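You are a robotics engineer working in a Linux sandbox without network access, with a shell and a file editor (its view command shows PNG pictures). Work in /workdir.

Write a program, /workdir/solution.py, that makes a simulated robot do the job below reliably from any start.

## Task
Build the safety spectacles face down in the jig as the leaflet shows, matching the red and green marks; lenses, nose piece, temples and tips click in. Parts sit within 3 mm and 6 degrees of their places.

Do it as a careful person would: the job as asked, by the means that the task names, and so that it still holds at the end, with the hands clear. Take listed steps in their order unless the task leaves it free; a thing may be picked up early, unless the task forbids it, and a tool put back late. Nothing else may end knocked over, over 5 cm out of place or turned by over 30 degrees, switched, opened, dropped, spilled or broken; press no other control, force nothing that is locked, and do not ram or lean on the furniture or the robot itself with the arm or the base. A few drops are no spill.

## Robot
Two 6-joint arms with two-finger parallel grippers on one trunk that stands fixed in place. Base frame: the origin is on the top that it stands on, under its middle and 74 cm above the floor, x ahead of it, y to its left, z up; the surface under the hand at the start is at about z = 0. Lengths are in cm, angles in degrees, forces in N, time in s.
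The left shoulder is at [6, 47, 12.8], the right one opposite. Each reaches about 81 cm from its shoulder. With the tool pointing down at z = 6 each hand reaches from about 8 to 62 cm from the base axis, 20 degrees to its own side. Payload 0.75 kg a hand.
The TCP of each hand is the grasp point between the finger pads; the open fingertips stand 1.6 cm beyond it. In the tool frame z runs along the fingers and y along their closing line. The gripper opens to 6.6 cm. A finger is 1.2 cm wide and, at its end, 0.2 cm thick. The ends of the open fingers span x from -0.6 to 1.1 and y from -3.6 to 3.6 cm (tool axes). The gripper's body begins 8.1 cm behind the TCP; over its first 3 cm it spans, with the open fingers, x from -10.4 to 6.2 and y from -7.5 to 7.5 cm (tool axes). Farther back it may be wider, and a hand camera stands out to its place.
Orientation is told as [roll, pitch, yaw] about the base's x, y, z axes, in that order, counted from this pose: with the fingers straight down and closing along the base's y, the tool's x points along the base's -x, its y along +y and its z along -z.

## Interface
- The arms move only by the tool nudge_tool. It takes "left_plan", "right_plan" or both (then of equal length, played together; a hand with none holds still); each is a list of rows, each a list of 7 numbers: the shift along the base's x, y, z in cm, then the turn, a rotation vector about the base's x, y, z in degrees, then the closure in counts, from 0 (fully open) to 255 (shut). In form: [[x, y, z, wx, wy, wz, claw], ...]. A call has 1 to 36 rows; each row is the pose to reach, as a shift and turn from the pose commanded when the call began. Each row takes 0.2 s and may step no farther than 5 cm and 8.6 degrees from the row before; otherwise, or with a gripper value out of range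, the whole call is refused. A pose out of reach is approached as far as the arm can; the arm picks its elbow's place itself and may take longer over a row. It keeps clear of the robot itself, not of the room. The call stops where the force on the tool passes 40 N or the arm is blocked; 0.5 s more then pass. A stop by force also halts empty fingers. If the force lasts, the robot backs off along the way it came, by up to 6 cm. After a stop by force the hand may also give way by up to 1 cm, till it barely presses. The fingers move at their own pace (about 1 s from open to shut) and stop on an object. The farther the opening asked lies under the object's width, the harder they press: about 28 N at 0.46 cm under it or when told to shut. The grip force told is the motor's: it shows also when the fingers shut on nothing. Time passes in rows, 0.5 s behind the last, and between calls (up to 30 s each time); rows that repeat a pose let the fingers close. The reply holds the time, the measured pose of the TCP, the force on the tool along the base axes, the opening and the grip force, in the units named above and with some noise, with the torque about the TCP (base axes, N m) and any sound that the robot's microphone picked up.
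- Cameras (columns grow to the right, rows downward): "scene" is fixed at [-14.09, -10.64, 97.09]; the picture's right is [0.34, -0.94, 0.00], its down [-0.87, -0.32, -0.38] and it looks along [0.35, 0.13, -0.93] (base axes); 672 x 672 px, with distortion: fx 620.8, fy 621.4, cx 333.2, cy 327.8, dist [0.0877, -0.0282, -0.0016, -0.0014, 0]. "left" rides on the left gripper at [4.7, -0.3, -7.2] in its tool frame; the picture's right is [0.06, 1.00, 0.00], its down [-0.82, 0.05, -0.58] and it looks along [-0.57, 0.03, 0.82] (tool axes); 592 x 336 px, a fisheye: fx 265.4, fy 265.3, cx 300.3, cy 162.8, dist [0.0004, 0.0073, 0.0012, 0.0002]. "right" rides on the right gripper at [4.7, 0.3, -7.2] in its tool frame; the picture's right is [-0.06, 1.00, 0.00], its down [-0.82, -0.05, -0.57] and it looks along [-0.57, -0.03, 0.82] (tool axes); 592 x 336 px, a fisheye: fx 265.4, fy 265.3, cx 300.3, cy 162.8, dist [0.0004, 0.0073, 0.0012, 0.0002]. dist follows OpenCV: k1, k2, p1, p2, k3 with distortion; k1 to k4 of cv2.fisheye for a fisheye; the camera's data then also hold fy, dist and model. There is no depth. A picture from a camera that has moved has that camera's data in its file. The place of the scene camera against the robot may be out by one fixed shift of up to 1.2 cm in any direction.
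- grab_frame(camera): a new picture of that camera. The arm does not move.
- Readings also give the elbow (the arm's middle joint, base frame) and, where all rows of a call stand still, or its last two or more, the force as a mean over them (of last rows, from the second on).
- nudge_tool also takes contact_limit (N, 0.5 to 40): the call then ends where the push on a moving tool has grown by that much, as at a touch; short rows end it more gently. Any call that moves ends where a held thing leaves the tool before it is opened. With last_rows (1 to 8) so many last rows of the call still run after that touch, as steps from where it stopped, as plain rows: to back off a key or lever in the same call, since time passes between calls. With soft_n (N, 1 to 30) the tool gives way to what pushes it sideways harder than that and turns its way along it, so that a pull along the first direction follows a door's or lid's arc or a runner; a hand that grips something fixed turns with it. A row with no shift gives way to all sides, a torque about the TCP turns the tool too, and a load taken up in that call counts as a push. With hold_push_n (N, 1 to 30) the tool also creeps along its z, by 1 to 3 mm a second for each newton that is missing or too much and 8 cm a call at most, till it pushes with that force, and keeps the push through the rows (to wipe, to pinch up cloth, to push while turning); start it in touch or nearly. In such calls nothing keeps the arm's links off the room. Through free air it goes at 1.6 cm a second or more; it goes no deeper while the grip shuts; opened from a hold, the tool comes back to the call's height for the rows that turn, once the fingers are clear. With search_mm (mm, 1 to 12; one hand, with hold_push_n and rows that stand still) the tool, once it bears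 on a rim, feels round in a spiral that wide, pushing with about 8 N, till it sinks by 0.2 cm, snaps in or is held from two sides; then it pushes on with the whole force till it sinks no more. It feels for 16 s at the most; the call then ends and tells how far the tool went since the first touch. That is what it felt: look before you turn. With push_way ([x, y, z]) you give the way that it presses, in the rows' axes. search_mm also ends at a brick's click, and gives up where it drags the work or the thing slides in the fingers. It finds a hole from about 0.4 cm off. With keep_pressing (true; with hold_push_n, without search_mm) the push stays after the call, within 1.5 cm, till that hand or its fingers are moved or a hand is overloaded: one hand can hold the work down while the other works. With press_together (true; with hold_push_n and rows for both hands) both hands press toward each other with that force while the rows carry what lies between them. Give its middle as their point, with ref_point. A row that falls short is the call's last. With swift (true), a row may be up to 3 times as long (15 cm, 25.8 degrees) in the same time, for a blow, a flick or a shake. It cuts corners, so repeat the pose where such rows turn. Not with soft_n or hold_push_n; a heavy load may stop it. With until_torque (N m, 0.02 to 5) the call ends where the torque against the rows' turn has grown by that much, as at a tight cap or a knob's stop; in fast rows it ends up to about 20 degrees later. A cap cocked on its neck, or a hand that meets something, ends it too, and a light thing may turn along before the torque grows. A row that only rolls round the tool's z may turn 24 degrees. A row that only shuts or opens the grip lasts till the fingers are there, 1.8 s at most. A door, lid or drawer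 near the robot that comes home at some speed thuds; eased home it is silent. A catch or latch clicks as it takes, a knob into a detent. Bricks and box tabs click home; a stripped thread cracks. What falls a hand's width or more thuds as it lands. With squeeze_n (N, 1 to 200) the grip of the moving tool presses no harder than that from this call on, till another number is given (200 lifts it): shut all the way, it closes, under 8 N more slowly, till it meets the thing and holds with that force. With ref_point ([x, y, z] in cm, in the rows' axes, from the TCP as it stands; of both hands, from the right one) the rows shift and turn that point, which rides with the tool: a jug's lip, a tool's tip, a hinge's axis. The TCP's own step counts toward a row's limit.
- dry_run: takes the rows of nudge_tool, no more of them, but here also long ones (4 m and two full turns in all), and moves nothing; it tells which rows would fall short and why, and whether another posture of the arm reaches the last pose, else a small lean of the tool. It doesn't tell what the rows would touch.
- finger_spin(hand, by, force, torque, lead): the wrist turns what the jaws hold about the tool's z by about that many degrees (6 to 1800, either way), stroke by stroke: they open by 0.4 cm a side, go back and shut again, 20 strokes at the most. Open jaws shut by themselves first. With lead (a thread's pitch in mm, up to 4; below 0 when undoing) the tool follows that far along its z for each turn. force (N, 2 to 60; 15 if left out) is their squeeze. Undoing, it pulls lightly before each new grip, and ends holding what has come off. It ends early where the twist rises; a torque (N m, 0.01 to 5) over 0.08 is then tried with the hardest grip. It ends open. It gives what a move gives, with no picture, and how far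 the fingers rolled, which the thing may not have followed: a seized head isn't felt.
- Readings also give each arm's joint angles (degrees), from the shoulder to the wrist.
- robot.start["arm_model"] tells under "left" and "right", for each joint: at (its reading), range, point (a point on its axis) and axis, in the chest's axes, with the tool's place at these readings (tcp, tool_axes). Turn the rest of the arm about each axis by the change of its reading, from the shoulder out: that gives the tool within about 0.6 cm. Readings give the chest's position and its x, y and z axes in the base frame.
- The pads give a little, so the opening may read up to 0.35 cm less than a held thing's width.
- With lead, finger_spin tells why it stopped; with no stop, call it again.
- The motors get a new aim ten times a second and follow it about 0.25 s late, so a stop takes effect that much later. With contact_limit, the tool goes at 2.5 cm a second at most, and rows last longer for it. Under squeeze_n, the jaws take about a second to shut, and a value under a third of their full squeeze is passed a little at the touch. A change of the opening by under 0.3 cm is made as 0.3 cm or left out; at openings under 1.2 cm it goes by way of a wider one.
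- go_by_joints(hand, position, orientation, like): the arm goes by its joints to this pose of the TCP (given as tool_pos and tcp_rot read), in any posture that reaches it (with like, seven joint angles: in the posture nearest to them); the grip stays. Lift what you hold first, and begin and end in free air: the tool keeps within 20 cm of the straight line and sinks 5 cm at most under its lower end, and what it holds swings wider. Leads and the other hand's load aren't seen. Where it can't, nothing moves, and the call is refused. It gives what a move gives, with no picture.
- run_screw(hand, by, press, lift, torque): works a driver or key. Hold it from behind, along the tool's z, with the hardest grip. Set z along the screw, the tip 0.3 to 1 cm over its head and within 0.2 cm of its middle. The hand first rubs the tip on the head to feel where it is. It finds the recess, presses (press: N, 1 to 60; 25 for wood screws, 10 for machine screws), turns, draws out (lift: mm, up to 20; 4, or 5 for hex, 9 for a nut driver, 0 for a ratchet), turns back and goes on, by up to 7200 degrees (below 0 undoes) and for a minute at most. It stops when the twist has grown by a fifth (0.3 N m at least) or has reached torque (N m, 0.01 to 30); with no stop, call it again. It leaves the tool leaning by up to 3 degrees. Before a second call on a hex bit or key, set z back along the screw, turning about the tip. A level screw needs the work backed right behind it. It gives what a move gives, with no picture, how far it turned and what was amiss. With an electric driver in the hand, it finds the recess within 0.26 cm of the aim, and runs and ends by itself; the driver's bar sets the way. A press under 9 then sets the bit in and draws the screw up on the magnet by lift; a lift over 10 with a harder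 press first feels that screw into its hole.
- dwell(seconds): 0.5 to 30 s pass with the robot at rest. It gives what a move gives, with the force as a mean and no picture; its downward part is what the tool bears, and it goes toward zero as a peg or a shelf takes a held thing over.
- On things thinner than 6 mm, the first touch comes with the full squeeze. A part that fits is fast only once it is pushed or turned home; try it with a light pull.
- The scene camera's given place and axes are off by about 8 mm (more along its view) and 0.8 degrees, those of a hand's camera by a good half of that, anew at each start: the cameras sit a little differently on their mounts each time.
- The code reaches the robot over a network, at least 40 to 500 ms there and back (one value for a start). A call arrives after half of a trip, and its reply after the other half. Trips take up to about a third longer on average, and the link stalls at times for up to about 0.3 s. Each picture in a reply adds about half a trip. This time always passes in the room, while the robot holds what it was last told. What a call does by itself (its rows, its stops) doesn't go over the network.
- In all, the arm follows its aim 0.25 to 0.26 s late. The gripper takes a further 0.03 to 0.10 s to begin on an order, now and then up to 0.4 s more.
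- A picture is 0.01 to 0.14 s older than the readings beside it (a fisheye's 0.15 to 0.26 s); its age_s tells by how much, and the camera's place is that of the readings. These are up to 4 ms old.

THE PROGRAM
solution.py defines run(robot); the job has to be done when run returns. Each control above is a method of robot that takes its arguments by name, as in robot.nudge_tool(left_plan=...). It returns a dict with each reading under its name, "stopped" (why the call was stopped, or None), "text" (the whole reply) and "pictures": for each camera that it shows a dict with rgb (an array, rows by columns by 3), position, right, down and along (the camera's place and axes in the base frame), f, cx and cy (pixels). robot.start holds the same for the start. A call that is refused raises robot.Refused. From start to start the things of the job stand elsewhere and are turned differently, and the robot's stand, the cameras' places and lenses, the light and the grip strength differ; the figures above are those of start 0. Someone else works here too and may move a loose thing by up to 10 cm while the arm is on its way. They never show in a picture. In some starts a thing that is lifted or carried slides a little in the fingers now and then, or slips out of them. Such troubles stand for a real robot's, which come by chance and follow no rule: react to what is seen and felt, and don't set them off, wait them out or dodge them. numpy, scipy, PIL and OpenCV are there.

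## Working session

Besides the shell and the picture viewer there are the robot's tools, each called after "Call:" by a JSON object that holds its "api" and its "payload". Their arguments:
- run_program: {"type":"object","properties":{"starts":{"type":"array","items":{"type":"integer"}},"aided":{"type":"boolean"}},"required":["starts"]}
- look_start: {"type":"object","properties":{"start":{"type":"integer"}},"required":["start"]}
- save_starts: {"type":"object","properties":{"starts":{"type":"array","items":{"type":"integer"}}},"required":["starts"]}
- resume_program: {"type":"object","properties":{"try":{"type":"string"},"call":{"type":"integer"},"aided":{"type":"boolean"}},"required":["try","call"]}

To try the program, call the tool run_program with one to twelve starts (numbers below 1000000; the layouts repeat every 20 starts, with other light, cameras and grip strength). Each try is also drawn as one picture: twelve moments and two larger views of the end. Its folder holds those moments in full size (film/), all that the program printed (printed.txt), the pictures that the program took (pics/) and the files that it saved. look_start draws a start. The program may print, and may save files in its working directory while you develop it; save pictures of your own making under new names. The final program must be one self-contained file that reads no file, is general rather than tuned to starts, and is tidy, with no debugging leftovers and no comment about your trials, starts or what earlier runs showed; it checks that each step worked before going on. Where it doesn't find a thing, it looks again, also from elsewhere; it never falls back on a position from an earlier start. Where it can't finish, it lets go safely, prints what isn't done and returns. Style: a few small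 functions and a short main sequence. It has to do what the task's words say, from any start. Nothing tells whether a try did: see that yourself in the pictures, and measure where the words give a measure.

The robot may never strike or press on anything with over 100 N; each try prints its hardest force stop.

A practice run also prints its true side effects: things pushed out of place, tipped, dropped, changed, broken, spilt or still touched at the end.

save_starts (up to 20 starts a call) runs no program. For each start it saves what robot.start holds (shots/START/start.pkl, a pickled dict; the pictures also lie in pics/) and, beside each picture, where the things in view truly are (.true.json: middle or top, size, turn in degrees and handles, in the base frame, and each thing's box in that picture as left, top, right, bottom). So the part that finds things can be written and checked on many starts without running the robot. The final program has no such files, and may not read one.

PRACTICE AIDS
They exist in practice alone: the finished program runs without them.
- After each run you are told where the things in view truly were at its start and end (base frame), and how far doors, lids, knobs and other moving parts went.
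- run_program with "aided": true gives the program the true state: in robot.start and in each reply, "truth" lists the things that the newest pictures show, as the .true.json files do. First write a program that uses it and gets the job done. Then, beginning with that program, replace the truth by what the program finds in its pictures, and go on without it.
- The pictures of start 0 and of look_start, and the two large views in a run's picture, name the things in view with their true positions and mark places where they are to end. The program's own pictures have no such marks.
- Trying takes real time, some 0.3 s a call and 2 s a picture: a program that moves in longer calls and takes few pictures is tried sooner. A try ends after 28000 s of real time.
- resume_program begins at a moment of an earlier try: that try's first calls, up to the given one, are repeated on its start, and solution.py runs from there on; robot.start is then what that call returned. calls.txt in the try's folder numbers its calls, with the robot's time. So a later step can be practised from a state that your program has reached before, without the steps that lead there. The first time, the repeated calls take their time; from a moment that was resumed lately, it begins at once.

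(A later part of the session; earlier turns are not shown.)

View /tmp/a.png

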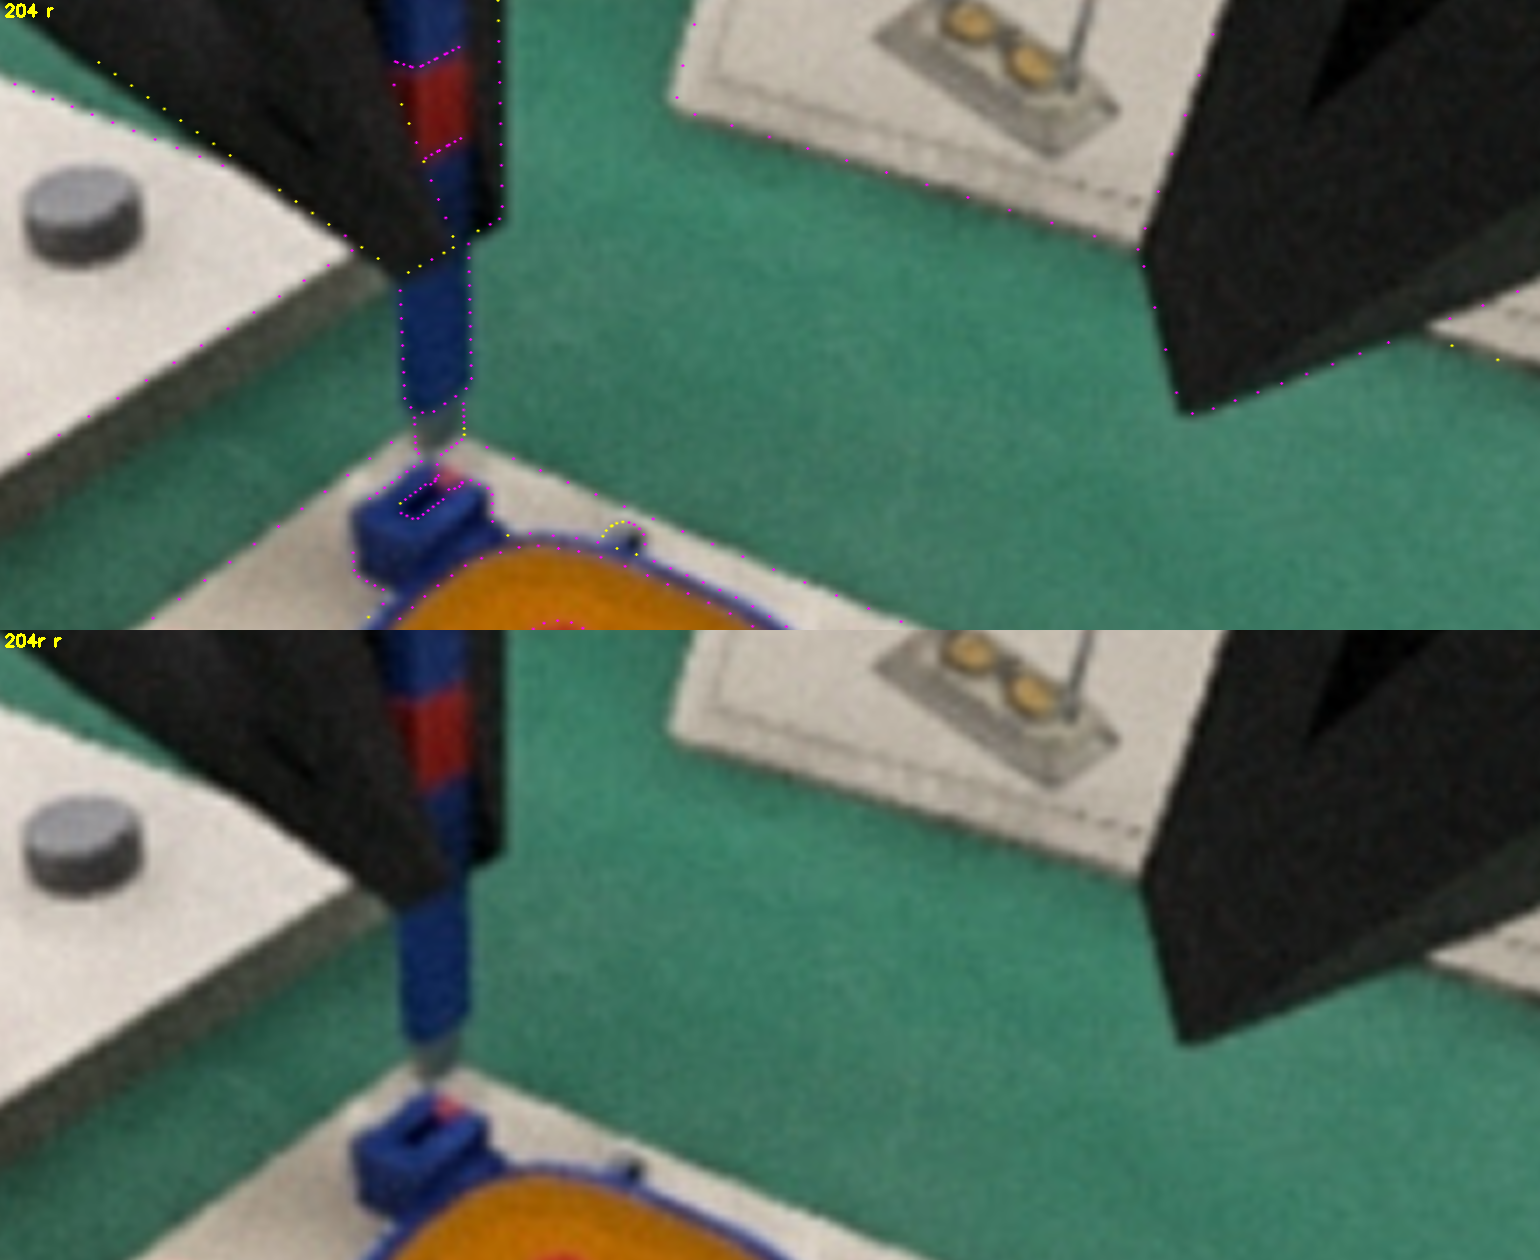

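```bash
cd /workdir; ls; wc src/*.py dev/*.py; cat src/1_math.py src/2_shapes.py src/3_view.py
```

```text
dev
pics
runs
shots
solution.py
src
start0
    79    295   2224 src/1_math.py
   217   1447  11145 src/2_shapes.py
   100    769   6122 src/3_view.py
   165    923   8083 src/4_world.py
    99    732   6037 src/5_find.py
   251   1651  12822 src/6_arm.py
   185   1352  10532 src/7_cell.py
   248   1336  10700 src/8_skills.py
    87    306   5336 dev/ba.py
    38    142   1889 dev/base.py
    42    348   2088 dev/cam.py
   126   1072   8058 dev/dbg.py
    13     30    483 dev/e1.py
    27     48   1149 dev/e2.py
    29     39   1281 dev/e3.py
    17     49    857 dev/e4.py
    15     43    787 dev/e5.py
    37    123   1974 dev/e6.py
    25    102   1482 dev/e7.py
     6     16    415 dev/emb.py
     7     15    342 dev/f0.py
    21     51   1321 dev/f1.py
    18     62   1349 dev/f2.py
    15     44    950 dev/f3.py
    15     57    923 dev/g0.py
    13     74    856 dev/g1.py
    24     84   1486 dev/g2.py
    16     32   1146 dev/geo.py
    21     52    979 dev/kin.py
    23     65   1508 dev/m0.py
    15     52    840 dev/m1.py
    14     47    809 dev/m2.py
    16     66    994 dev/m3.py
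    21     75   1186 dev/m4.py
     9     41    625 dev/m5.py
     4     22    322 dev/m6.py
    20     67    961 dev/m7.py
    12     35    565 dev/o1.py
    16     46   1240 dev/o2.py
    13     21    824 dev/o3.py
     7     19    428 dev/o4.py
    25     78   1209 dev/off.py
    13     54    766 dev/ov.py
    41    280   1930 dev/p1.py
    28    227   1616 dev/p2.py
    20    169   1301 dev/p3.py
    23    137   1049 dev/p4.py
    24    149   1119 dev/p5.py
    20     66   1293 dev/plot.py
     7     21    348 dev/r2.py
     6     12    508 dev/reach.py
    16     61   1120 dev/rect.py
    17     50    844 dev/sheet.py
     1      3  94576 dev/state.py
    13     54    679 dev/t1.py
    17     83    962 dev/t2.py
    12     56    897 dev/t3.py
    11     39    754 dev/tr.py
   136   1320   9614 dev/vis.py
    37    322   2285 dev/x0.py
    21    206   1397 dev/x1.py
    14     86    745 dev/x2.py
     9     41    643 dev/z1.py
    35    146   2780 dev/z2.py
    10     34    553 dev/z3.py
    11     40    740 dev/z4.py
    50    213   3120 dev/z5.py
    16     41   1076 dev/z6.py
    42    135   3354 dev/z7.py
  2801  15973 250396 total
"""Builds the safety spectacles in the jig.

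Solid models of the bench, the parts and the fingers are laid on the edges in the hand cameras' pictures.
One Kalman filter holds their poses together with the arms' joint offsets and the cameras' mounts, and the
hands are steered by it. Lengths are in cm; poses are 4x4 matrices in the base frame unless said otherwise.
"""
from collections import namedtuple
from itertools import product

import cv2
import numpy as np
from scipy.linalg import expm
from scipy.ndimage import binary_dilation, binary_opening
from scipy.spatial import ConvexHull
from scipy.spatial.distance import cdist
from scipy.spatial.transform import Rotation


class Trouble(Exception):
    """A step did not work."""


def expect(holds, otherwise):
    if not holds:
        raise Trouble(otherwise)


# ---------------------------------------------------------------- poses

def pose(place=(0, 0, 0), turn=(0, 0, 0)):
    """A pose from a place and roll, pitch and yaw in degrees."""
    T = np.eye(4)
    T[:3, :3] = Rotation.from_euler('xyz', turn, degrees=True).as_matrix()
    T[:3, 3] = place
    return T


def pose_from_axes(place, axes):
    T = pose(place)
    T[:3, :3] = Rotation.from_matrix(np.transpose(axes)).as_matrix()
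    return T


inv = np.linalg.inv
DOWN = pose(turn=(0, 180, 0))  # the tool's axes with the fingers straight down


def raised(T, height):
    return pose((0, 0, height)) @ T


def apply(T, points):
    return np.asarray(points, float) @ T[:3, :3].T + T[:3, 3]


def screw(twist):
    """The motion along a twist (shift, turn in radians)."""
    x, y, z, a, b, c = twist
    return expm(np.array([[0, -c, b, x], [c, 0, -a, y], [-b, a, 0, z], [0, 0, 0, 0]]))


def adjoint(T):
    R = T[:3, :3]
    return np.block([[R, np.cross(T[:3, 3], R.T).T], [np.zeros((3, 3)), R]])


def gap(goal, T):
    """The shift and the rotation vector in degrees that take T to the goal."""
    return np.r_[goal[:3, 3] - T[:3, 3], Rotation.from_matrix(goal[:3, :3] @ T[:3, :3].T).as_rotvec(degrees=True)]


def lean(direction):
    """Degrees from straight up."""
    return np.degrees(np.arctan2(norm(direction[:2]), direction[2]))


def norm(v):
    return np.linalg.norm(v, axis=-1)


# ---------------------------------------------------------------- solid models

COLOURS = {  # what faces up, what faces sideways
    'table': ((75, 150, 128), (75, 150, 128)), 'white': ((222, 220, 215), (130, 130, 120)),
    'metal': ((215, 215, 228), (120, 125, 130)), 'pin': ((150, 150, 150), (130, 130, 128)),
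    'red': ((215, 70, 70),) * 2, 'green': ((70, 165, 90),) * 2, 'blue': ((60, 85, 165), (45, 70, 150)),
    'amber': ((205, 135, 10),) * 2, 'orange': ((200, 95, 20), (185, 85, 15)), 'grey': ((95, 98, 102),) * 2,
    'clear': ((160, 168, 168),) * 2, 'hole': ((35, 38, 50),) * 2, 'post': ((100, 100, 100),) * 2,
    'finger': ((25, 25, 25),) * 2, 'print': ((222, 220, 215), (130, 130, 120))}
MATERIALS = list(COLOURS)
SIDES = {'red': 1, 'green': -1}


def features(rgb):
    """Brightness and two hues, all little touched by exposure."""
    g = np.log(np.asarray(rgb, np.float32) + 25)
    return np.stack([g @ np.float32([.3, .55, .15]), g[..., 0] - g[..., 1], g[..., 2] - g[..., 1]], -1)


LOOKS = features([c for pair in COLOURS.values() for c in pair])


class Shape:
    """Convex solids, each (material, corners, spacing of the samples on its edges; 0 if it only hides things)."""

    def __init__(self, solids, berth=0):
        self.berth = berth  # how much wider the hands take it to be
        hulls = [ConvexHull(corners) for _, corners, _ in solids]
        faces = [h.equations[np.unique(h.equations.round(5), axis=0, return_index=True)[1]] for h in hulls]
        self.planes = np.tile([0., 0, 0, -1], (len(solids), max(map(len, faces)), 1))
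        for planes, own in zip(self.planes, faces):
            planes[:len(own)] = own
        self.materials = np.array([MATERIALS.index(s[0]) for s in solids])
        self.centres = np.array([(h.min_bound + h.max_bound) / 2 for h in hulls])
        self.radii = np.array([norm(h.points - c).max() for h, c in zip(hulls, self.centres)])
        wire = np.array([row[:3] for hull, radius in zip(hulls, self.radii) for row in self.samples(hull, .3 + radius / 15)])
        self.wire = np.vstack([wire[np.unique((wire / .3).round(), axis=0, return_index=True)[1]]] + [h.points for h in hulls])
        rows = np.reshape([[*row, material] for hull, solid, material in zip(hulls, solids, self.materials)
                           if solid[2] for row in self.samples(hull, solid[2])], (-1, 13))
        self.points, self.spans, self.normals = rows[:, :3], rows[:, 3:6], rows[:, 6:12].reshape(-1, 2, 3)
        self.edge_materials = rows[:, 12].astype(int)

    @staticmethod
    def samples(hull, spacing):
        """Points along the edges, each with its piece of edge and the normals of the faces that meet there."""
        normals = hull.equations[:, :3]
        for i, triangle in enumerate(hull.simplices):
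            for k, j in enumerate(hull.neighbors[i]):
                if j > i and normals[i] @ normals[j] < .9999:
                    a, b = hull.points[np.delete(triangle, k)]
                    n = max(1, round(norm(b - a) / spacing))
                    for m in range(n):
                        yield [*(a + (b - a) * (m + .5) / n), *((b - a) / n), *normals[i], *normals[j]]

    def fill(self, random):
        """Points spread through the shape, and their materials."""
        points = random.uniform(self.wire.min(0), self.wire.max(0), (12000, 3))
        materials = np.full(len(points), -1)
        for planes, material in zip(self.planes, self.materials):
            materials[(points @ planes[:, :3].T + planes[:, 3]).max(1) < 0] = material
        return points[materials >= 0][:1200], materials[materials >= 0][:1200]

    def cast(self, eye, rays, up):
        """For rays in the shape's frame: the distance to the first hit and the index of its looks."""
        centres = self.centres - eye
        along = rays @ centres.T
        ray, solid = np.nonzero(((centres ** 2).sum(1) - along ** 2 < self.radii ** 2) & (along > -self.radii))
        normals = self.planes[solid, :, :3]
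        slope = np.einsum('pfk,pk->pf', normals, rays[ray]) + 1e-15
        t = -(self.planes[..., :3] @ eye + self.planes[..., 3])[solid] / slope
        entries = np.where(slope < 0, t, -np.inf)
        face, entry = entries.argmax(1), entries.max(1)
        hit = np.nonzero((entry > 0) & (entry < np.where(slope > 0, t, np.inf).min(1)))[0]
        hit = hit[np.argsort(-entry[hit])]
        depth, label = np.full(len(rays), np.inf), np.zeros(len(rays), int)
        depth[ray[hit]] = entry[hit]
        label[ray[hit]] = 2 * self.materials[solid[hit]] + (normals[hit, face[hit]] @ up < .6)
        return depth, label


class Bulk:
    """Shapes at their poses, taken together to tell how near other things come."""

    def __init__(self, solids):
        most = max(shape.planes.shape[1] for shape, _ in solids)
        self.planes = np.vstack([np.pad(shape.planes, ((0, 0), (0, most - shape.planes.shape[1]), (0, 0)), 'edge') @ inv(T)
                                 - (0, 0, 0, shape.berth) for shape, T in solids])
        self.centres = np.vstack([apply(T, shape.centres) for shape, T in solids])
        self.radii = np.concatenate([shape.radii + shape.berth for shape, _ in solids])
        self.wire = np.vstack([apply(T, shape.wire) for shape, T in solids])

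    def distance(self, points, far):
        point, solid = np.nonzero(cdist(points, self.centres) < self.radii + far)
        return np.einsum('pfk,pk->pf', self.planes[solid], np.c_[points, np.ones(len(points))][point]).max(1).min(initial=far)

    def room(self, other, T, far=1.):
        """The gap to the other bulk at pose T, up to `far`."""
        return min(self.distance(apply(T, other.wire), far), other.distance(apply(inv(T), self.wire), far))


def box(xs, ys, zs, at=(0, 0)):
    return np.array([(x + at[0], y + at[1], z) for x in xs for y in ys for z in zs], float)


def slab(half_x, half_y, zs, at=(0, 0)):
    return box((-half_x, half_x), (-half_y, half_y), zs, at)


def prism(outline, zs):
    return np.array([(x, y, z) for x, y in outline for z in zs])


def plate(profile, half_y):
    return np.array([(x, y, z) for x, z in profile for y in (-half_y, half_y)])


def outline(radii, at=(0, 0), side=1):
    angles = np.linspace(0, 2 * np.pi, len(radii), endpoint=False)
    return np.c_[radii * np.cos(angles), side * np.sin(angles) * radii] + at


def disc(radius, zs, at):
    return prism(outline(np.full(14, radius), at), zs)


LENS_RADII = np.array([1.95, 2.06, 2.33, 2.62, 2.63, 2.54, 2.62, 2.59, 2.3, 2.02,
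                       1.94, 2., 2.05, 2.05, 2.07, 2.2, 2.56, 2.57, 2.32, 2.06])
RIM_Y, SOCKET_X, SOCKET_Y, BRIDGE_X = 3.7, 1., 7.21, .95


def bench_shape():
    """The table with the jig and the two trays beside it, about the middle of the jig's foot."""
    solids = [('table', slab(70, 90, (-9, -.02)), 0), ('metal', slab(4.96, 11, (-.01, .79)), .7),
              ('white', slab(3.77, 9.43, (.79, 3.01)), .5),
              ('white', slab(8.99, 9.5, (-.01, 1.4), (1, 25.02)), .7), ('white', slab(8, 10, (-.01, 1.43), (0, -25.02)), .7),
              ('hole', slab(.3, .3, (1.3, 1.432), (-3, -30.02)), .15)]
    for colour, side in SIDES.items():
        solids += [(colour, disc(.56, (2.9, 3.02), (-2.59, 8.52 * side)), .3),
                   ('post', disc(1., (1.4, 2.6), (6, 25.02 + 5 * side)), 0)]
        for x, y in ((2.69, 5), (-2.67, 5), (1.02, 8.17)):
            pin = np.vstack([disc(.295, (3, 3.49), (x, y * side)), disc(.2, (3.62,), (x, y * side))])
            solids.append(('pin', pin, .2))
    return Shape(solids)


def leaflet_shape():
    """About the middle of its front edge."""
    return Shape([('print', plate([(0, 0), (0, .6), (15.2, 26.5), (15.9, 26.2), (1, 0)], 21), 1)], 1.5)


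def stand_shape():
    """The robot's mast and the feet of its arms."""
    solids = [disc(5.5, (0, 3), (0, 0)), disc(3.5, (0, 60), (0, 0))]
    for y in (-47, 47):
        solids += [disc(11.5, (0, 2), (6, y)), disc(7, (0, 16), (6, y))]
    return Shape([('finger', solid, 0) for solid in solids])


def frame_shape():
    solids = [('blue', slab(.63, .9, (0, .59), (BRIDGE_X, 0)), .15), ('hole', slab(.3, .3, (.3, .592), (BRIDGE_X, 0)), .1)]
    for colour, side in SIDES.items():
        socket = (SOCKET_X, SOCKET_Y * side)
        solids += [('blue', slab(.78, .595, (0, 1.095), socket), .15), ('hole', slab(.37, .2, (.5, 1.097), socket), .1),
                   (colour, disc(.19, (1.09, 1.105), (1.58, SOCKET_Y * side)), .1),
                   ('blue', slab(.68, .2, (0, .5), (SOCKET_X, 6.5 * side)), 0)]
        outer, wall, ledge = (outline(LENS_RADII + more, (0, RIM_Y * side), side) for more in (.45, .1, -.15))
        for k in range(len(outer)):
            solids += [('blue', prism([outer[k - 1], outer[k], wall[k - 1], wall[k]], (0, .55)), .3),
                       ('blue', prism([ledge[k - 1], ledge[k], wall[k - 1], wall[k]], (0, .22)), .3)]
    return Shape(solids)


def lens_shape(colour):
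    side = SIDES[colour]
    return Shape([('amber', prism(outline(LENS_RADII, side=side), (.05, .44)), .3),
                  (colour, disc(.41, (.3, .45), (.2, .63 * side)), .2)])


def nose_shape():
    """About the middle of the block's underside, with the peg below it."""
    prong = plate([(0, -.05), (0, .9), (-1.09, 1.33), (-1.92, .81), (-1.85, -.07)], .18)
    prong = apply(pose((-.54, .57, 0), (0, 0, -19)), prong)
    return Shape([('grey', slab(.57, .76, (0, .9)), .1), ('grey', slab(.26, .26, (-.52, 0)), .1),
                  ('grey', prong, .1), ('grey', prong * [1, -1, 1], .1)])


def temple_shape(colour):
    return Shape([('pin', slab(.32, .15, (0, .8)), .1), ('blue', slab(.44, .195, (.8, 4.43)), .2),
                  (colour, slab(.44, .195, (4.43, 5.63)), .15),
                  ('blue', np.vstack([slab(.44, .195, (5.63,)), slab(.27, .14, (11.2,))]), .2),
                  ('finger', slab(.29, .16, (11.08, 11.22)), 0)])  # its end may shine or not


def shield_shape():
    wing = [(-.63, 0), (-.63, 3.62), (-1.58, 3.51), (-2.8, 2.6), (-3.39, 1.19), (-3.39, 0)]
    return Shape([('clear', slab(.63, .39, (0, 2.16)), .15), ('clear', plate(wing, .12), .15)])


def tip_shape():
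    bend = [(-.505, 2.59), (.505, 2.59), (-1.45, 5.24), (-1.99, 5.26), (-2.28, 4.9), (-2.25, 4.56)]
    return Shape([('orange', slab(.505, .305, (0, 2.59)), .15), ('orange', plate(bend, .305), .15)])


def finger_shape(side):
    """In the tool frame, with the gripper shut."""
    end, waist = box((-.18, .83), (-.01, .11), (1.7,)), box((-1.7, 1.68), (.42, 1.92), (-2.5,))
    waist[:, 0] += (waist[:, 0] > 0) * (waist[:, 1] < 1) * .4
    root = box((-3, 3.2), (.5, 3.2), (-4.6, -6.5))
    return Shape([('finger', np.vstack([end, waist]) * [1, side, 1], .25), ('finger', np.vstack([waist, root]) * [1, side, 1], 0)])


def gripper_shape():
    """What lies behind the fingers: camera, rail, a second camera's bracket and the wrist."""
    return Shape([('finger', solid, 0) for solid in (
        box((3, 6.2), (-1.7, 1.7), (-9.5, -5.9)), box((-3.5, 3.5), (-7.5, 7.5), (-11.1, -8.1)),
        box((-3.3, 3.3), (-3.3, 3.3), (-8.1, -6.5)), box((-12, 0), (-3, 3), (-16, -8.1)), slab(4.2, 4.2, (-24, -11)))])

# ---------------------------------------------------------------- pictures

class View:
    """One picture with its lens model; T is the camera's pose as the robot tells it."""

    def __init__(self, picture):
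        self.f = np.array([picture['f'], picture.get('fy', picture['f'])], float)
        self.centre = np.array([picture['cx'], picture['cy']], float)
        self.dist = np.array(picture.get('dist', np.zeros(5)), float)
        self.fisheye = picture.get('model') == 'fisheye'
        self.T = pose_from_axes(picture['position'], [picture['right'], picture['down'], picture['along']])
        self.rgb = cv2.GaussianBlur(np.asarray(picture['rgb'], np.float32), (0, 0), .6)
        self.size = np.array(self.rgb.shape[1::-1])

    def stretch(self, r):
        """How far out in the picture a ray lies, against how far out it would without distortion."""
        k = self.dist
        return np.polyval([*k[3::-1], 1] if self.fisheye else [k[4], k[1], k[0], 1], np.minimum(r, 1.5) ** 2)

    def project(self, points):
        """The pixels of points in the camera's frame."""
        r, z = norm(points[..., :2]) + 1e-12, points[..., 2]
        out = np.arctan2(r, z) if self.fisheye else r / np.maximum(z, 1e-3)
        return points[..., :2] * (out * self.stretch(out) / r)[..., None] * self.f + self.centre

    def rays(self, pixels):
        flat = (pixels - self.centre) / self.f
        seen = out = norm(flat) + 1e-12
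        for _ in range(6):
            out = seen / self.stretch(out)
        angle = out if self.fisheye else np.arctan(out)
        return np.c_[flat * (np.sin(angle) / seen)[:, None], np.cos(angle)]

    def shows(self, pixels):
        inside = ((pixels > 4) & (pixels < self.size - 5)).all(-1)
        return inside & (norm(pixels - self.centre) < 285) if self.fisheye else inside

    def cast(self, scene, eye, pixels):
        """Depth and looks of what the scene, a list of (shape, pose), shows at these pixels."""
        rays = self.rays(pixels) @ eye[:3, :3].T
        depth, label = np.full(len(rays), np.inf), np.zeros(len(rays), int)
        for shape, T in scene:
            own_depth, own_label = shape.cast(apply(inv(T), eye[:3, 3]), rays @ T[:3, :3], T[2, :3])
            label = np.where(own_depth < depth, own_label, label)
            depth = np.minimum(depth, own_depth)
        return depth, label

    def edges(self, shape, T, scene, eye):
        """The samples on the shape's edges that should show: point, normal in the picture, change of looks, weight."""
        facing = np.einsum('nsk,nk->ns', shape.normals, apply(inv(T), eye[:3, 3]) - shape.points) > 0
        up = shape.normals @ T[2, :3] > .6
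        i = np.nonzero((facing[:, 0] != facing[:, 1]) | (facing.all(1) & (up[:, 0] != up[:, 1])))[0]
        to_camera = inv(eye) @ T
        i = i[self.shows(self.project(apply(to_camera, shape.points[i])))]
        points, spans = apply(to_camera, shape.points[i]), shape.spans[i] @ to_camera[:3, :3].T
        pixels = self.project(points)
        along = self.project(points + spans / 2) - self.project(points - spans / 2)
        length = norm(along) + 1e-12
        across = along[:, ::-1] * [-1, 1] / length[:, None]
        probes = np.vstack([pixels + s * across for s in (-.05, .05, -1.6, 1.6)])
        depth, label = (a.reshape(4, -1) for a in self.cast(scene, eye, probes))
        change = LOOKS[label[1]] - LOOKS[label[0]]
        own = label // 2 == shape.edge_materials[i]
        good = own[:2].any(0) & (depth[:2].min(0) > norm(points) - .12) & (norm(change) > .24)
        good &= (norm(LOOKS[label[:2]] - LOOKS[label[2:]]) < .2).all(0)
        good &= (own | (label // 2 != MATERIALS.index('finger'))).all(0)
        good &= (shape.edge_materials[i] != MATERIALS.index('clear')) | (depth.max(0) < 70)  # the room's looks are unknown
        good &= ~((shape.points[i, 2] == -.01) & (shape.spans[i, 2] == 0))  # a foot's edge lies in its own shadow
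        return shape.points[i][good], across[good], change[good], np.minimum(length[good] / 5, 1)

    def locate(self, pixels, across, change, reach):
        """How far along each normal the picture shows that change of looks, and how clearly (0 to 1)."""
        offsets = np.arange(-2 * round(reach) - 2, 2 * round(reach) + 3) / 2
        profile = 0
        for aside in (-.8, 0, .8):
            at = (pixels + aside * across[:, ::-1] * [1, -1])[:, None] + offsets[:, None] * across[:, None]
            profile = profile + cv2.remap(self.rgb, at.astype(np.float32), None, cv2.INTER_LINEAR,
                                          borderMode=cv2.BORDER_REPLICATE) / 3
        looks, offsets, n = features(profile), offsets[1:-1], np.arange(len(pixels))
        match = np.einsum('nsk,nk->ns', looks[:, 2:] - looks[:, :-2], change) / (change ** 2).sum(1)[:, None]
        peak = (match[:, 1:-1] >= match[:, :-2]) & (match[:, 1:-1] > match[:, 2:])
        score = peak * np.minimum(match[:, 1:-1], .3) * np.exp(-.5 * (offsets[1:-1] / (reach + .5)) ** 2)
        k = score.argmax(1) + 1
        clear = (score.max(1) > 0) * (match[n, k] > .07) * np.minimum(match[n, k] / .2, 1)
        slope = profile[:, 2:] - profile[:, :-2]
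        steepness = np.einsum('nsk,nk->ns', slope, slope[n, k])
        near = np.clip(k[:, None] + np.arange(-2, 3), 1, len(offsets) - 2)
        k = near[n, steepness[n[:, None], near].argmax(1)]
        before, middle, after = (steepness[n, k + d] for d in (-1, 0, 1))
        return offsets[k] + np.clip((before - after) / np.minimum(before - 2 * middle + after, -1e-9) / 4, -.5, .5), clear

    def contrast(self, pixels, across, change, blur):
        """For each set of pixels, how well the blurred picture shows the changes of looks there (1: fully)."""
        looks = cv2.GaussianBlur(features(self.rgb), (0, 0), blur)
        ahead, behind = (cv2.remap(looks, (pixels + s * blur * across).astype(np.float32), None, cv2.INTER_NEAREST)
                         for s in (1, -1))
        match = np.einsum('tnk,nk->tn', ahead - behind, change) / (change ** 2).sum(1) / .68
        return (match.clip(-.3, 1) * self.shows(pixels)).mean(1)
```

```bash
cd /workdir; cat src/4_world.py src/5_find.py
```

```text
# ---------------------------------------------------------------- where things are

class Body:
    """Something with a pose T; its error is a twist in the base frame, held at `slot` in the world's state."""

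    def __init__(self, world, name, T, shape=None):
        self.name, self.T, self.shape = name, T, shape
        self.slot = slice(len(world.cov), len(world.cov) + 6)
        self.base = None  # what it rides on
        self.tracked = True  # whether pictures are searched for its edges
        self.match = None  # the share of its edges that the last picture bore out
        world.cov = np.pad(world.cov, (0, 6))
        world.bodies.append(self)

    def correct(self, twist):
        self.T = screw(twist) @ self.T

    def solids(self):
        return [(self.shape, self.T)] if self.shape else []


class World:
    def __init__(self):
        self.bodies, self.cov = [], np.zeros((0, 0))
        self.random = np.random.default_rng(0)

    def riders(self, body):
        """The body and all that moves with it."""
        return [body] + [r for b in self.bodies if b.base is body for r in self.riders(b)]

    def put(self, body, base, T):
        """Starts the body anew at pose T, as well known as its base."""
        body.base, body.T = base, T
        self.cov[body.slot] = self.cov[base.slot]
        self.cov[:, body.slot] = self.cov[:, base.slot]
        return body

    def loosen(self, body, shift, turn, about=None):
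        """Admits that the body may have moved by about so much (cm, degrees) in the frame `about`, or its own."""
        spread = np.r_[np.broadcast_to(shift, 3), np.radians(np.broadcast_to(turn, 3))]
        effect = np.zeros((len(self.cov), 6))
        for rider in self.riders(body):
            effect[rider.slot] = adjoint(body.T if about is None else about) * spread
        self.cov += effect @ effect.T

    def move(self, body, step, cause=None, effect=None):
        """Moves the body and its riders; `effect` tells how the error of `cause` shows in that step."""
        change = np.eye(len(self.cov))
        for rider in self.riders(body):
            rider.T = step @ rider.T
            change[rider.slot, rider.slot] = adjoint(step)
            if cause:
                change[rider.slot, cause.slot] = effect
        self.cov = change @ self.cov @ change.T

    def scene(self):
        return [solid for body in self.bodies for solid in body.solids()]

    def obstacles(self, *but):
        apart = [rider for body in but for rider in self.riders(body)]
        return Bulk([solid for body in self.bodies if body not in apart for solid in body.solids()])

    def sight(self, view, camera, body):
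        """The body's visible edge samples, with how they move in the picture with the state; None if too few."""
        parts = [(apply(T, edges[0]), *edges[1:]) for shape, T in body.solids()
                 for edges in [view.edges(shape, T, self.scene(), camera.T)]]
        if sum(len(p[0]) for p in parts) < 8:
            return None
        points, across, change, weight = map(np.concatenate, zip(*parts))
        to_camera = inv(camera.T)
        pixels = view.project(apply(to_camera, points))
        pull = np.array([((view.project(apply(to_camera, points + d)) - pixels) * across).sum(1)
                         for d in np.eye(3) * 1e-4]).T * 1e4
        slope = np.zeros((len(points), len(self.cov)))
        slope[:, body.slot] = np.c_[pull, np.cross(points, pull)]
        slope[:, camera.slot] -= slope[:, body.slot]
        return points, pixels, across, change, weight, slope

    def spread(self, slope):
        """How many pixels the less certain samples may be off."""
        return np.percentile(np.einsum('ni,ni->n', slope @ self.cov, slope), 80) ** .5

    def posterior(self, slope, weight):
        return np.linalg.solve(np.eye(len(self.cov)) + self.cov @ (slope.T * weight) @ slope, self.cov)

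    def correct(self, errors):
        for body in self.bodies:
            body.correct(errors[body.slot])

    def search(self, view, camera, body):
        """Draws poses for a body whose place in the picture is too uncertain to follow its edges, and keeps the best."""
        points, pixels, across, change, weight, slope = self.sight(view, camera, body)
        few = self.random.permutation(len(points))[:150]
        pick = np.eye(len(self.cov))[body.slot] - np.eye(len(self.cov))[camera.slot]
        prior = pick @ self.cov @ pick.T
        middle, blur = points.mean(0), np.clip(self.spread(slope) / 4, 2, 8)
        twists = self.random.multivariate_normal(np.zeros(6), prior * 1.5, 4000, check_valid='ignore')
        for _ in range(4):
            turns = Rotation.from_rotvec(twists[:, 3:]).as_matrix()
            moved = (points[few] - middle) @ turns.transpose(0, 2, 1) + (
                middle + twists[:, :3] + np.cross(twists[:, 3:], middle))[:, None]
            score = view.contrast(view.project(apply(inv(camera.T), moved)), across[few], change[few], blur)
            best = twists[np.argsort(-score)[:25]]
            scatter = .3 * np.cov(best.T) + prior * (blur / self.spread(slope) / 2) ** 2
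            twists = np.repeat(best, 40, 0) + self.random.multivariate_normal(np.zeros(6), scatter, 1000, check_valid='ignore')
            blur = max(2, blur * .65)
        self.correct(self.cov @ pick.T @ np.linalg.solve(prior + 1e-12 * np.eye(6), best[0]))
        self.cov = self.posterior(slope, np.full(len(points), 1.5 / len(points)))

    def fit(self, view, camera, bodies):
        """Corrects all poses by how the edges of these bodies lie in the picture."""
        for body in bodies:
            body.match = None
        for body in bodies:
            sight = self.sight(view, camera, body)
            if sight and self.spread(sight[-1]) > 5:
                self.search(view, camera, body)
        total, reach = np.zeros(len(self.cov)), {}
        for narrowing in (1, .6, .3, 0):
            rows = []
            for body in bodies:
                if sight := self.sight(view, camera, body):
                    _, pixels, across, change, weight, slope = sight
                    wide = max(2, narrowing * reach.setdefault(body, np.clip(2 + 2.5 * self.spread(slope), 3, 12)))
                    miss, clear = view.locate(pixels, across, change, wide)
                    body.match = np.average((abs(miss) < 1) & (clear > 0), weights=weight)
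                    belief = 1 if narrowing else np.clip((body.match - .4) / .3, 0, 1)
                    rows.append((slope, miss, weight * clear * belief, np.full(len(miss), wide / 4)))
            if not rows:
                return
            slope, miss, weight, scale = map(np.concatenate, zip(*rows))
            step = np.zeros(len(total))
            for softening in (3, 1.5, 1):
                trust = weight / (1 + ((miss - slope @ step) / scale / softening) ** 2)
                cov = self.posterior(slope, trust)
                step = cov @ (slope.T * trust) @ (miss + slope @ total) - total
            self.correct(step)
            total += step
        self.cov = (cov + cov.T) / 2

    def remember(self):
        return self.cov.copy(), [dict(vars(body)) for body in self.bodies]

    def recall(self, memory):
        self.cov = memory[0].copy()
        for body, state in zip(self.bodies, memory[1]):
            vars(body).update(state)

    def observe(self, view, camera, bodies, doubts):
        """Fits the picture. Where a body in doubt is not borne out, it tries again with that body loosened."""
        before = self.remember()
        self.fit(view, camera, bodies)
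        for body, looseness in doubts:
            if body.match is not None and body.match < .72:
                first, match = self.remember(), body.match
                self.recall(before)
                self.loosen(body, *looseness)
                loosened = self.remember()
                self.fit(view, camera, bodies)
                if (body.match or 0) > max(.65, match + .15):
                    before = loosened
                else:
                    self.recall(first)



# ---------------------------------------------------------------- loose parts

RANGES = {  # of the features, once a picture is balanced on the table's mat
    'blue': ((0, -1, .22), (6, .1, 2)), 'amber': ((4.3, .05, -3), (6, 1, -.45)), 'orange': ((4.2, .2, -2), (6, 1, -.3)),
    'grey': ((0, -.26, -.25), (5.15, .12, .22)), 'clear': ((5, -.38, -.15), (5.5, .1, .15)),
    'red': ((4.3, .3, -.4), (6, 2, .4)), 'green': ((4.4, -2, -1), (6, -.2, .1))}
ALIKE = {'blue': ['blue'], 'amber': ['amber', 'orange'], 'orange': ['amber', 'orange', 'red'],
         'grey': ['grey', 'finger', 'post', 'pin', 'hole'], 'clear': ['clear', 'metal', 'post', 'pin']}


class Patch:
    """A patch of a part's colour in a picture, as a coarse map that outlines can be tried on."""
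    CELLS = 44

    def __init__(self, view, eye, place, radius, own, marked, hidden):
        self.view, self.eye, self.place = view, eye, place
        self.pixel = np.argwhere(own).mean(0)[::-1]
        self.area = own.sum() * (norm(place - eye[:3, 3]) / view.f[0]) ** 2
        self.cell = 2.5 * radius * view.f[0] / norm(place - eye[:3, 3]) / self.CELLS
        side = int(self.CELLS * self.cell) + 1
        self.own, self.marked, self.hidden = (
            cv2.resize(cv2.getRectSubPix(np.float32(m), (side, side), self.pixel), (self.CELLS,) * 2,
                       interpolation=cv2.INTER_AREA).ravel() for m in (own, marked, hidden))
        self.cell = side / self.CELLS

    def ray(self, offset=0):
        return self.eye[:3, :3] @ self.view.rays(self.pixel[None] + offset * self.cell)[0]

    def agreement(self, points, marks, offsets):
        """For each set of points, laid on the patch with that offset: how well it covers just the patch (1: fully)."""
        pixels = self.view.project(apply(inv(self.eye), points))
        cells = (pixels - pixels.mean(1, keepdims=True)) / self.cell + offsets[:, None] + self.CELLS / 2
        cells = cells.astype(int).clip(0, self.CELLS - 1) @ [1, self.CELLS]
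        covered = np.zeros((len(points), self.CELLS ** 2), np.float32)
        np.put_along_axis(covered, cells, 1, 1)
        cover = covered @ (self.own - (1 - self.own) * (1 - self.hidden)) / self.own.sum()
        return cover + .1 * self.marked[cells[:, marks]].sum(1) / max(1, marks.sum())


def patches(world, view, camera, part):
    """What the picture shows in the part's colours and of about its size, and no known thing accounts for."""
    pixels = np.indices(view.size)[:, ::2, ::2].T
    depth, label = (cv2.resize(np.float32(a).reshape(pixels.shape[:2]), view.size, interpolation=cv2.INTER_NEAREST)
                    for a in view.cast(world.scene(), camera.T, pixels.reshape(-1, 2)))
    taken = np.isin(label // 2, [MATERIALS.index(m) for m in ALIKE[part.kind.material] + ['print']])
    taken = binary_dilation(taken | (label % 2 == 1) & (part.kind.material in ('grey', 'clear')), iterations=2)
    looks = features(view.rgb)
    mat = looks[(label == 0) & (depth < np.inf) & (looks[..., 1] < -.3)]
    looks += LOOKS[0] - (np.median(mat, 0) if len(mat) else LOOKS[0])
    shown = {material: cv2.inRange(looks, *limits) > 0 for material, limits in RANGES.items()}
    mask = binary_opening(shown[part.kind.material] & ~taken, np.ones((2, 2)))
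    count, blobs = cv2.connectedComponents(np.uint8(binary_dilation(mask, iterations=2)))
    for own in (mask & (blobs == k) for k in range(1, count)):
        if part.kind is LENS:
            own = cv2.fillConvexPoly(np.uint8(own), cv2.convexHull(np.argwhere(own)[:, ::-1]), 1) > 0
        far = min(np.median(depth[own]), 1e3) - .7
        place = apply(camera.T, far * view.rays(np.argwhere(own).mean(0)[None, ::-1])[0])
        marks = {colour: own & shown[colour] for colour in SIDES}
        if part.kind is LENS and max(marks, key=lambda colour: marks[colour].sum()) != part.colour:
            continue
        if part.kind.areas[0] < own.sum() * (far / view.f[0]) ** 2 < part.kind.areas[1] and (abs(place - (26, 0, 0)) < (32, 56, 6)).all():
            yield Patch(view, camera.T, place, part.radius, own, shown.get(part.colour, own),
                        (depth < far - part.radius / 2) | taken)


def crossing(eyes, rays):
    """The point of the last ray that lies nearest to the others."""
    across = np.eye(3) - rays[:, :, None] * rays[:, None]
    point = np.linalg.solve(across.sum(0), np.einsum('nij,nj->i', across, eyes))
    return eyes[-1] + rays[-1] * (rays[-1] @ (point - eyes[-1]))


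def recognise(part, seen, random):
    """The pose in which the part's outline best covers the patches seen of it, and how well."""
    points, materials = part.model.fill(random)
    middle, marks = points.mean(0), np.isin(materials, [MATERIALS.index(m) for m in SIDES])
    eyes = np.array([patch.eye[:3, 3] for patch in seen])
    place = crossing(eyes, np.array([patch.ray() for patch in seen]))

    def rate(turns, offsets):
        moved = (points - middle) @ turns.as_matrix().transpose(0, 2, 1) + place
        return (np.mean([patch.agreement(moved, marks, offsets[:, i]) for i, patch in enumerate(seen)], 0)
                + .02 * turns.as_matrix()[:, 2, 2])

    turns, offsets = Rotation.random(3000, random), np.zeros((3000, len(seen), 2))
    best = np.argsort(-rate(turns, offsets))[:60]
    for spread in (1, .7, .5, .35, .25, .15):
        fresh = np.arange(len(best) * 16) % 16 > 0
        turns, offsets = turns[np.repeat(best, 16)], offsets[np.repeat(best, 16)]
        turns = Rotation.from_rotvec(random.normal(0, .14 * spread, (len(fresh), 3)) * fresh[:, None]) * turns
        offsets = offsets + random.normal(0, spread, offsets.shape) * fresh[:, None, None]
        scores = rate(turns, offsets)
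        best = scores.reshape(-1, 16).argmax(1) + np.arange(0, len(fresh), 16)
        best = best[np.argsort(-scores[best])[:int(.7 * len(best))]]
    T = pose(crossing(eyes, np.array([patch.ray(offset) for patch, offset in zip(seen, offsets[best[0]])])))
    T[:3, :3] = turns[best[0]].as_matrix()
    return T @ pose(-middle), scores[best[0]]
```

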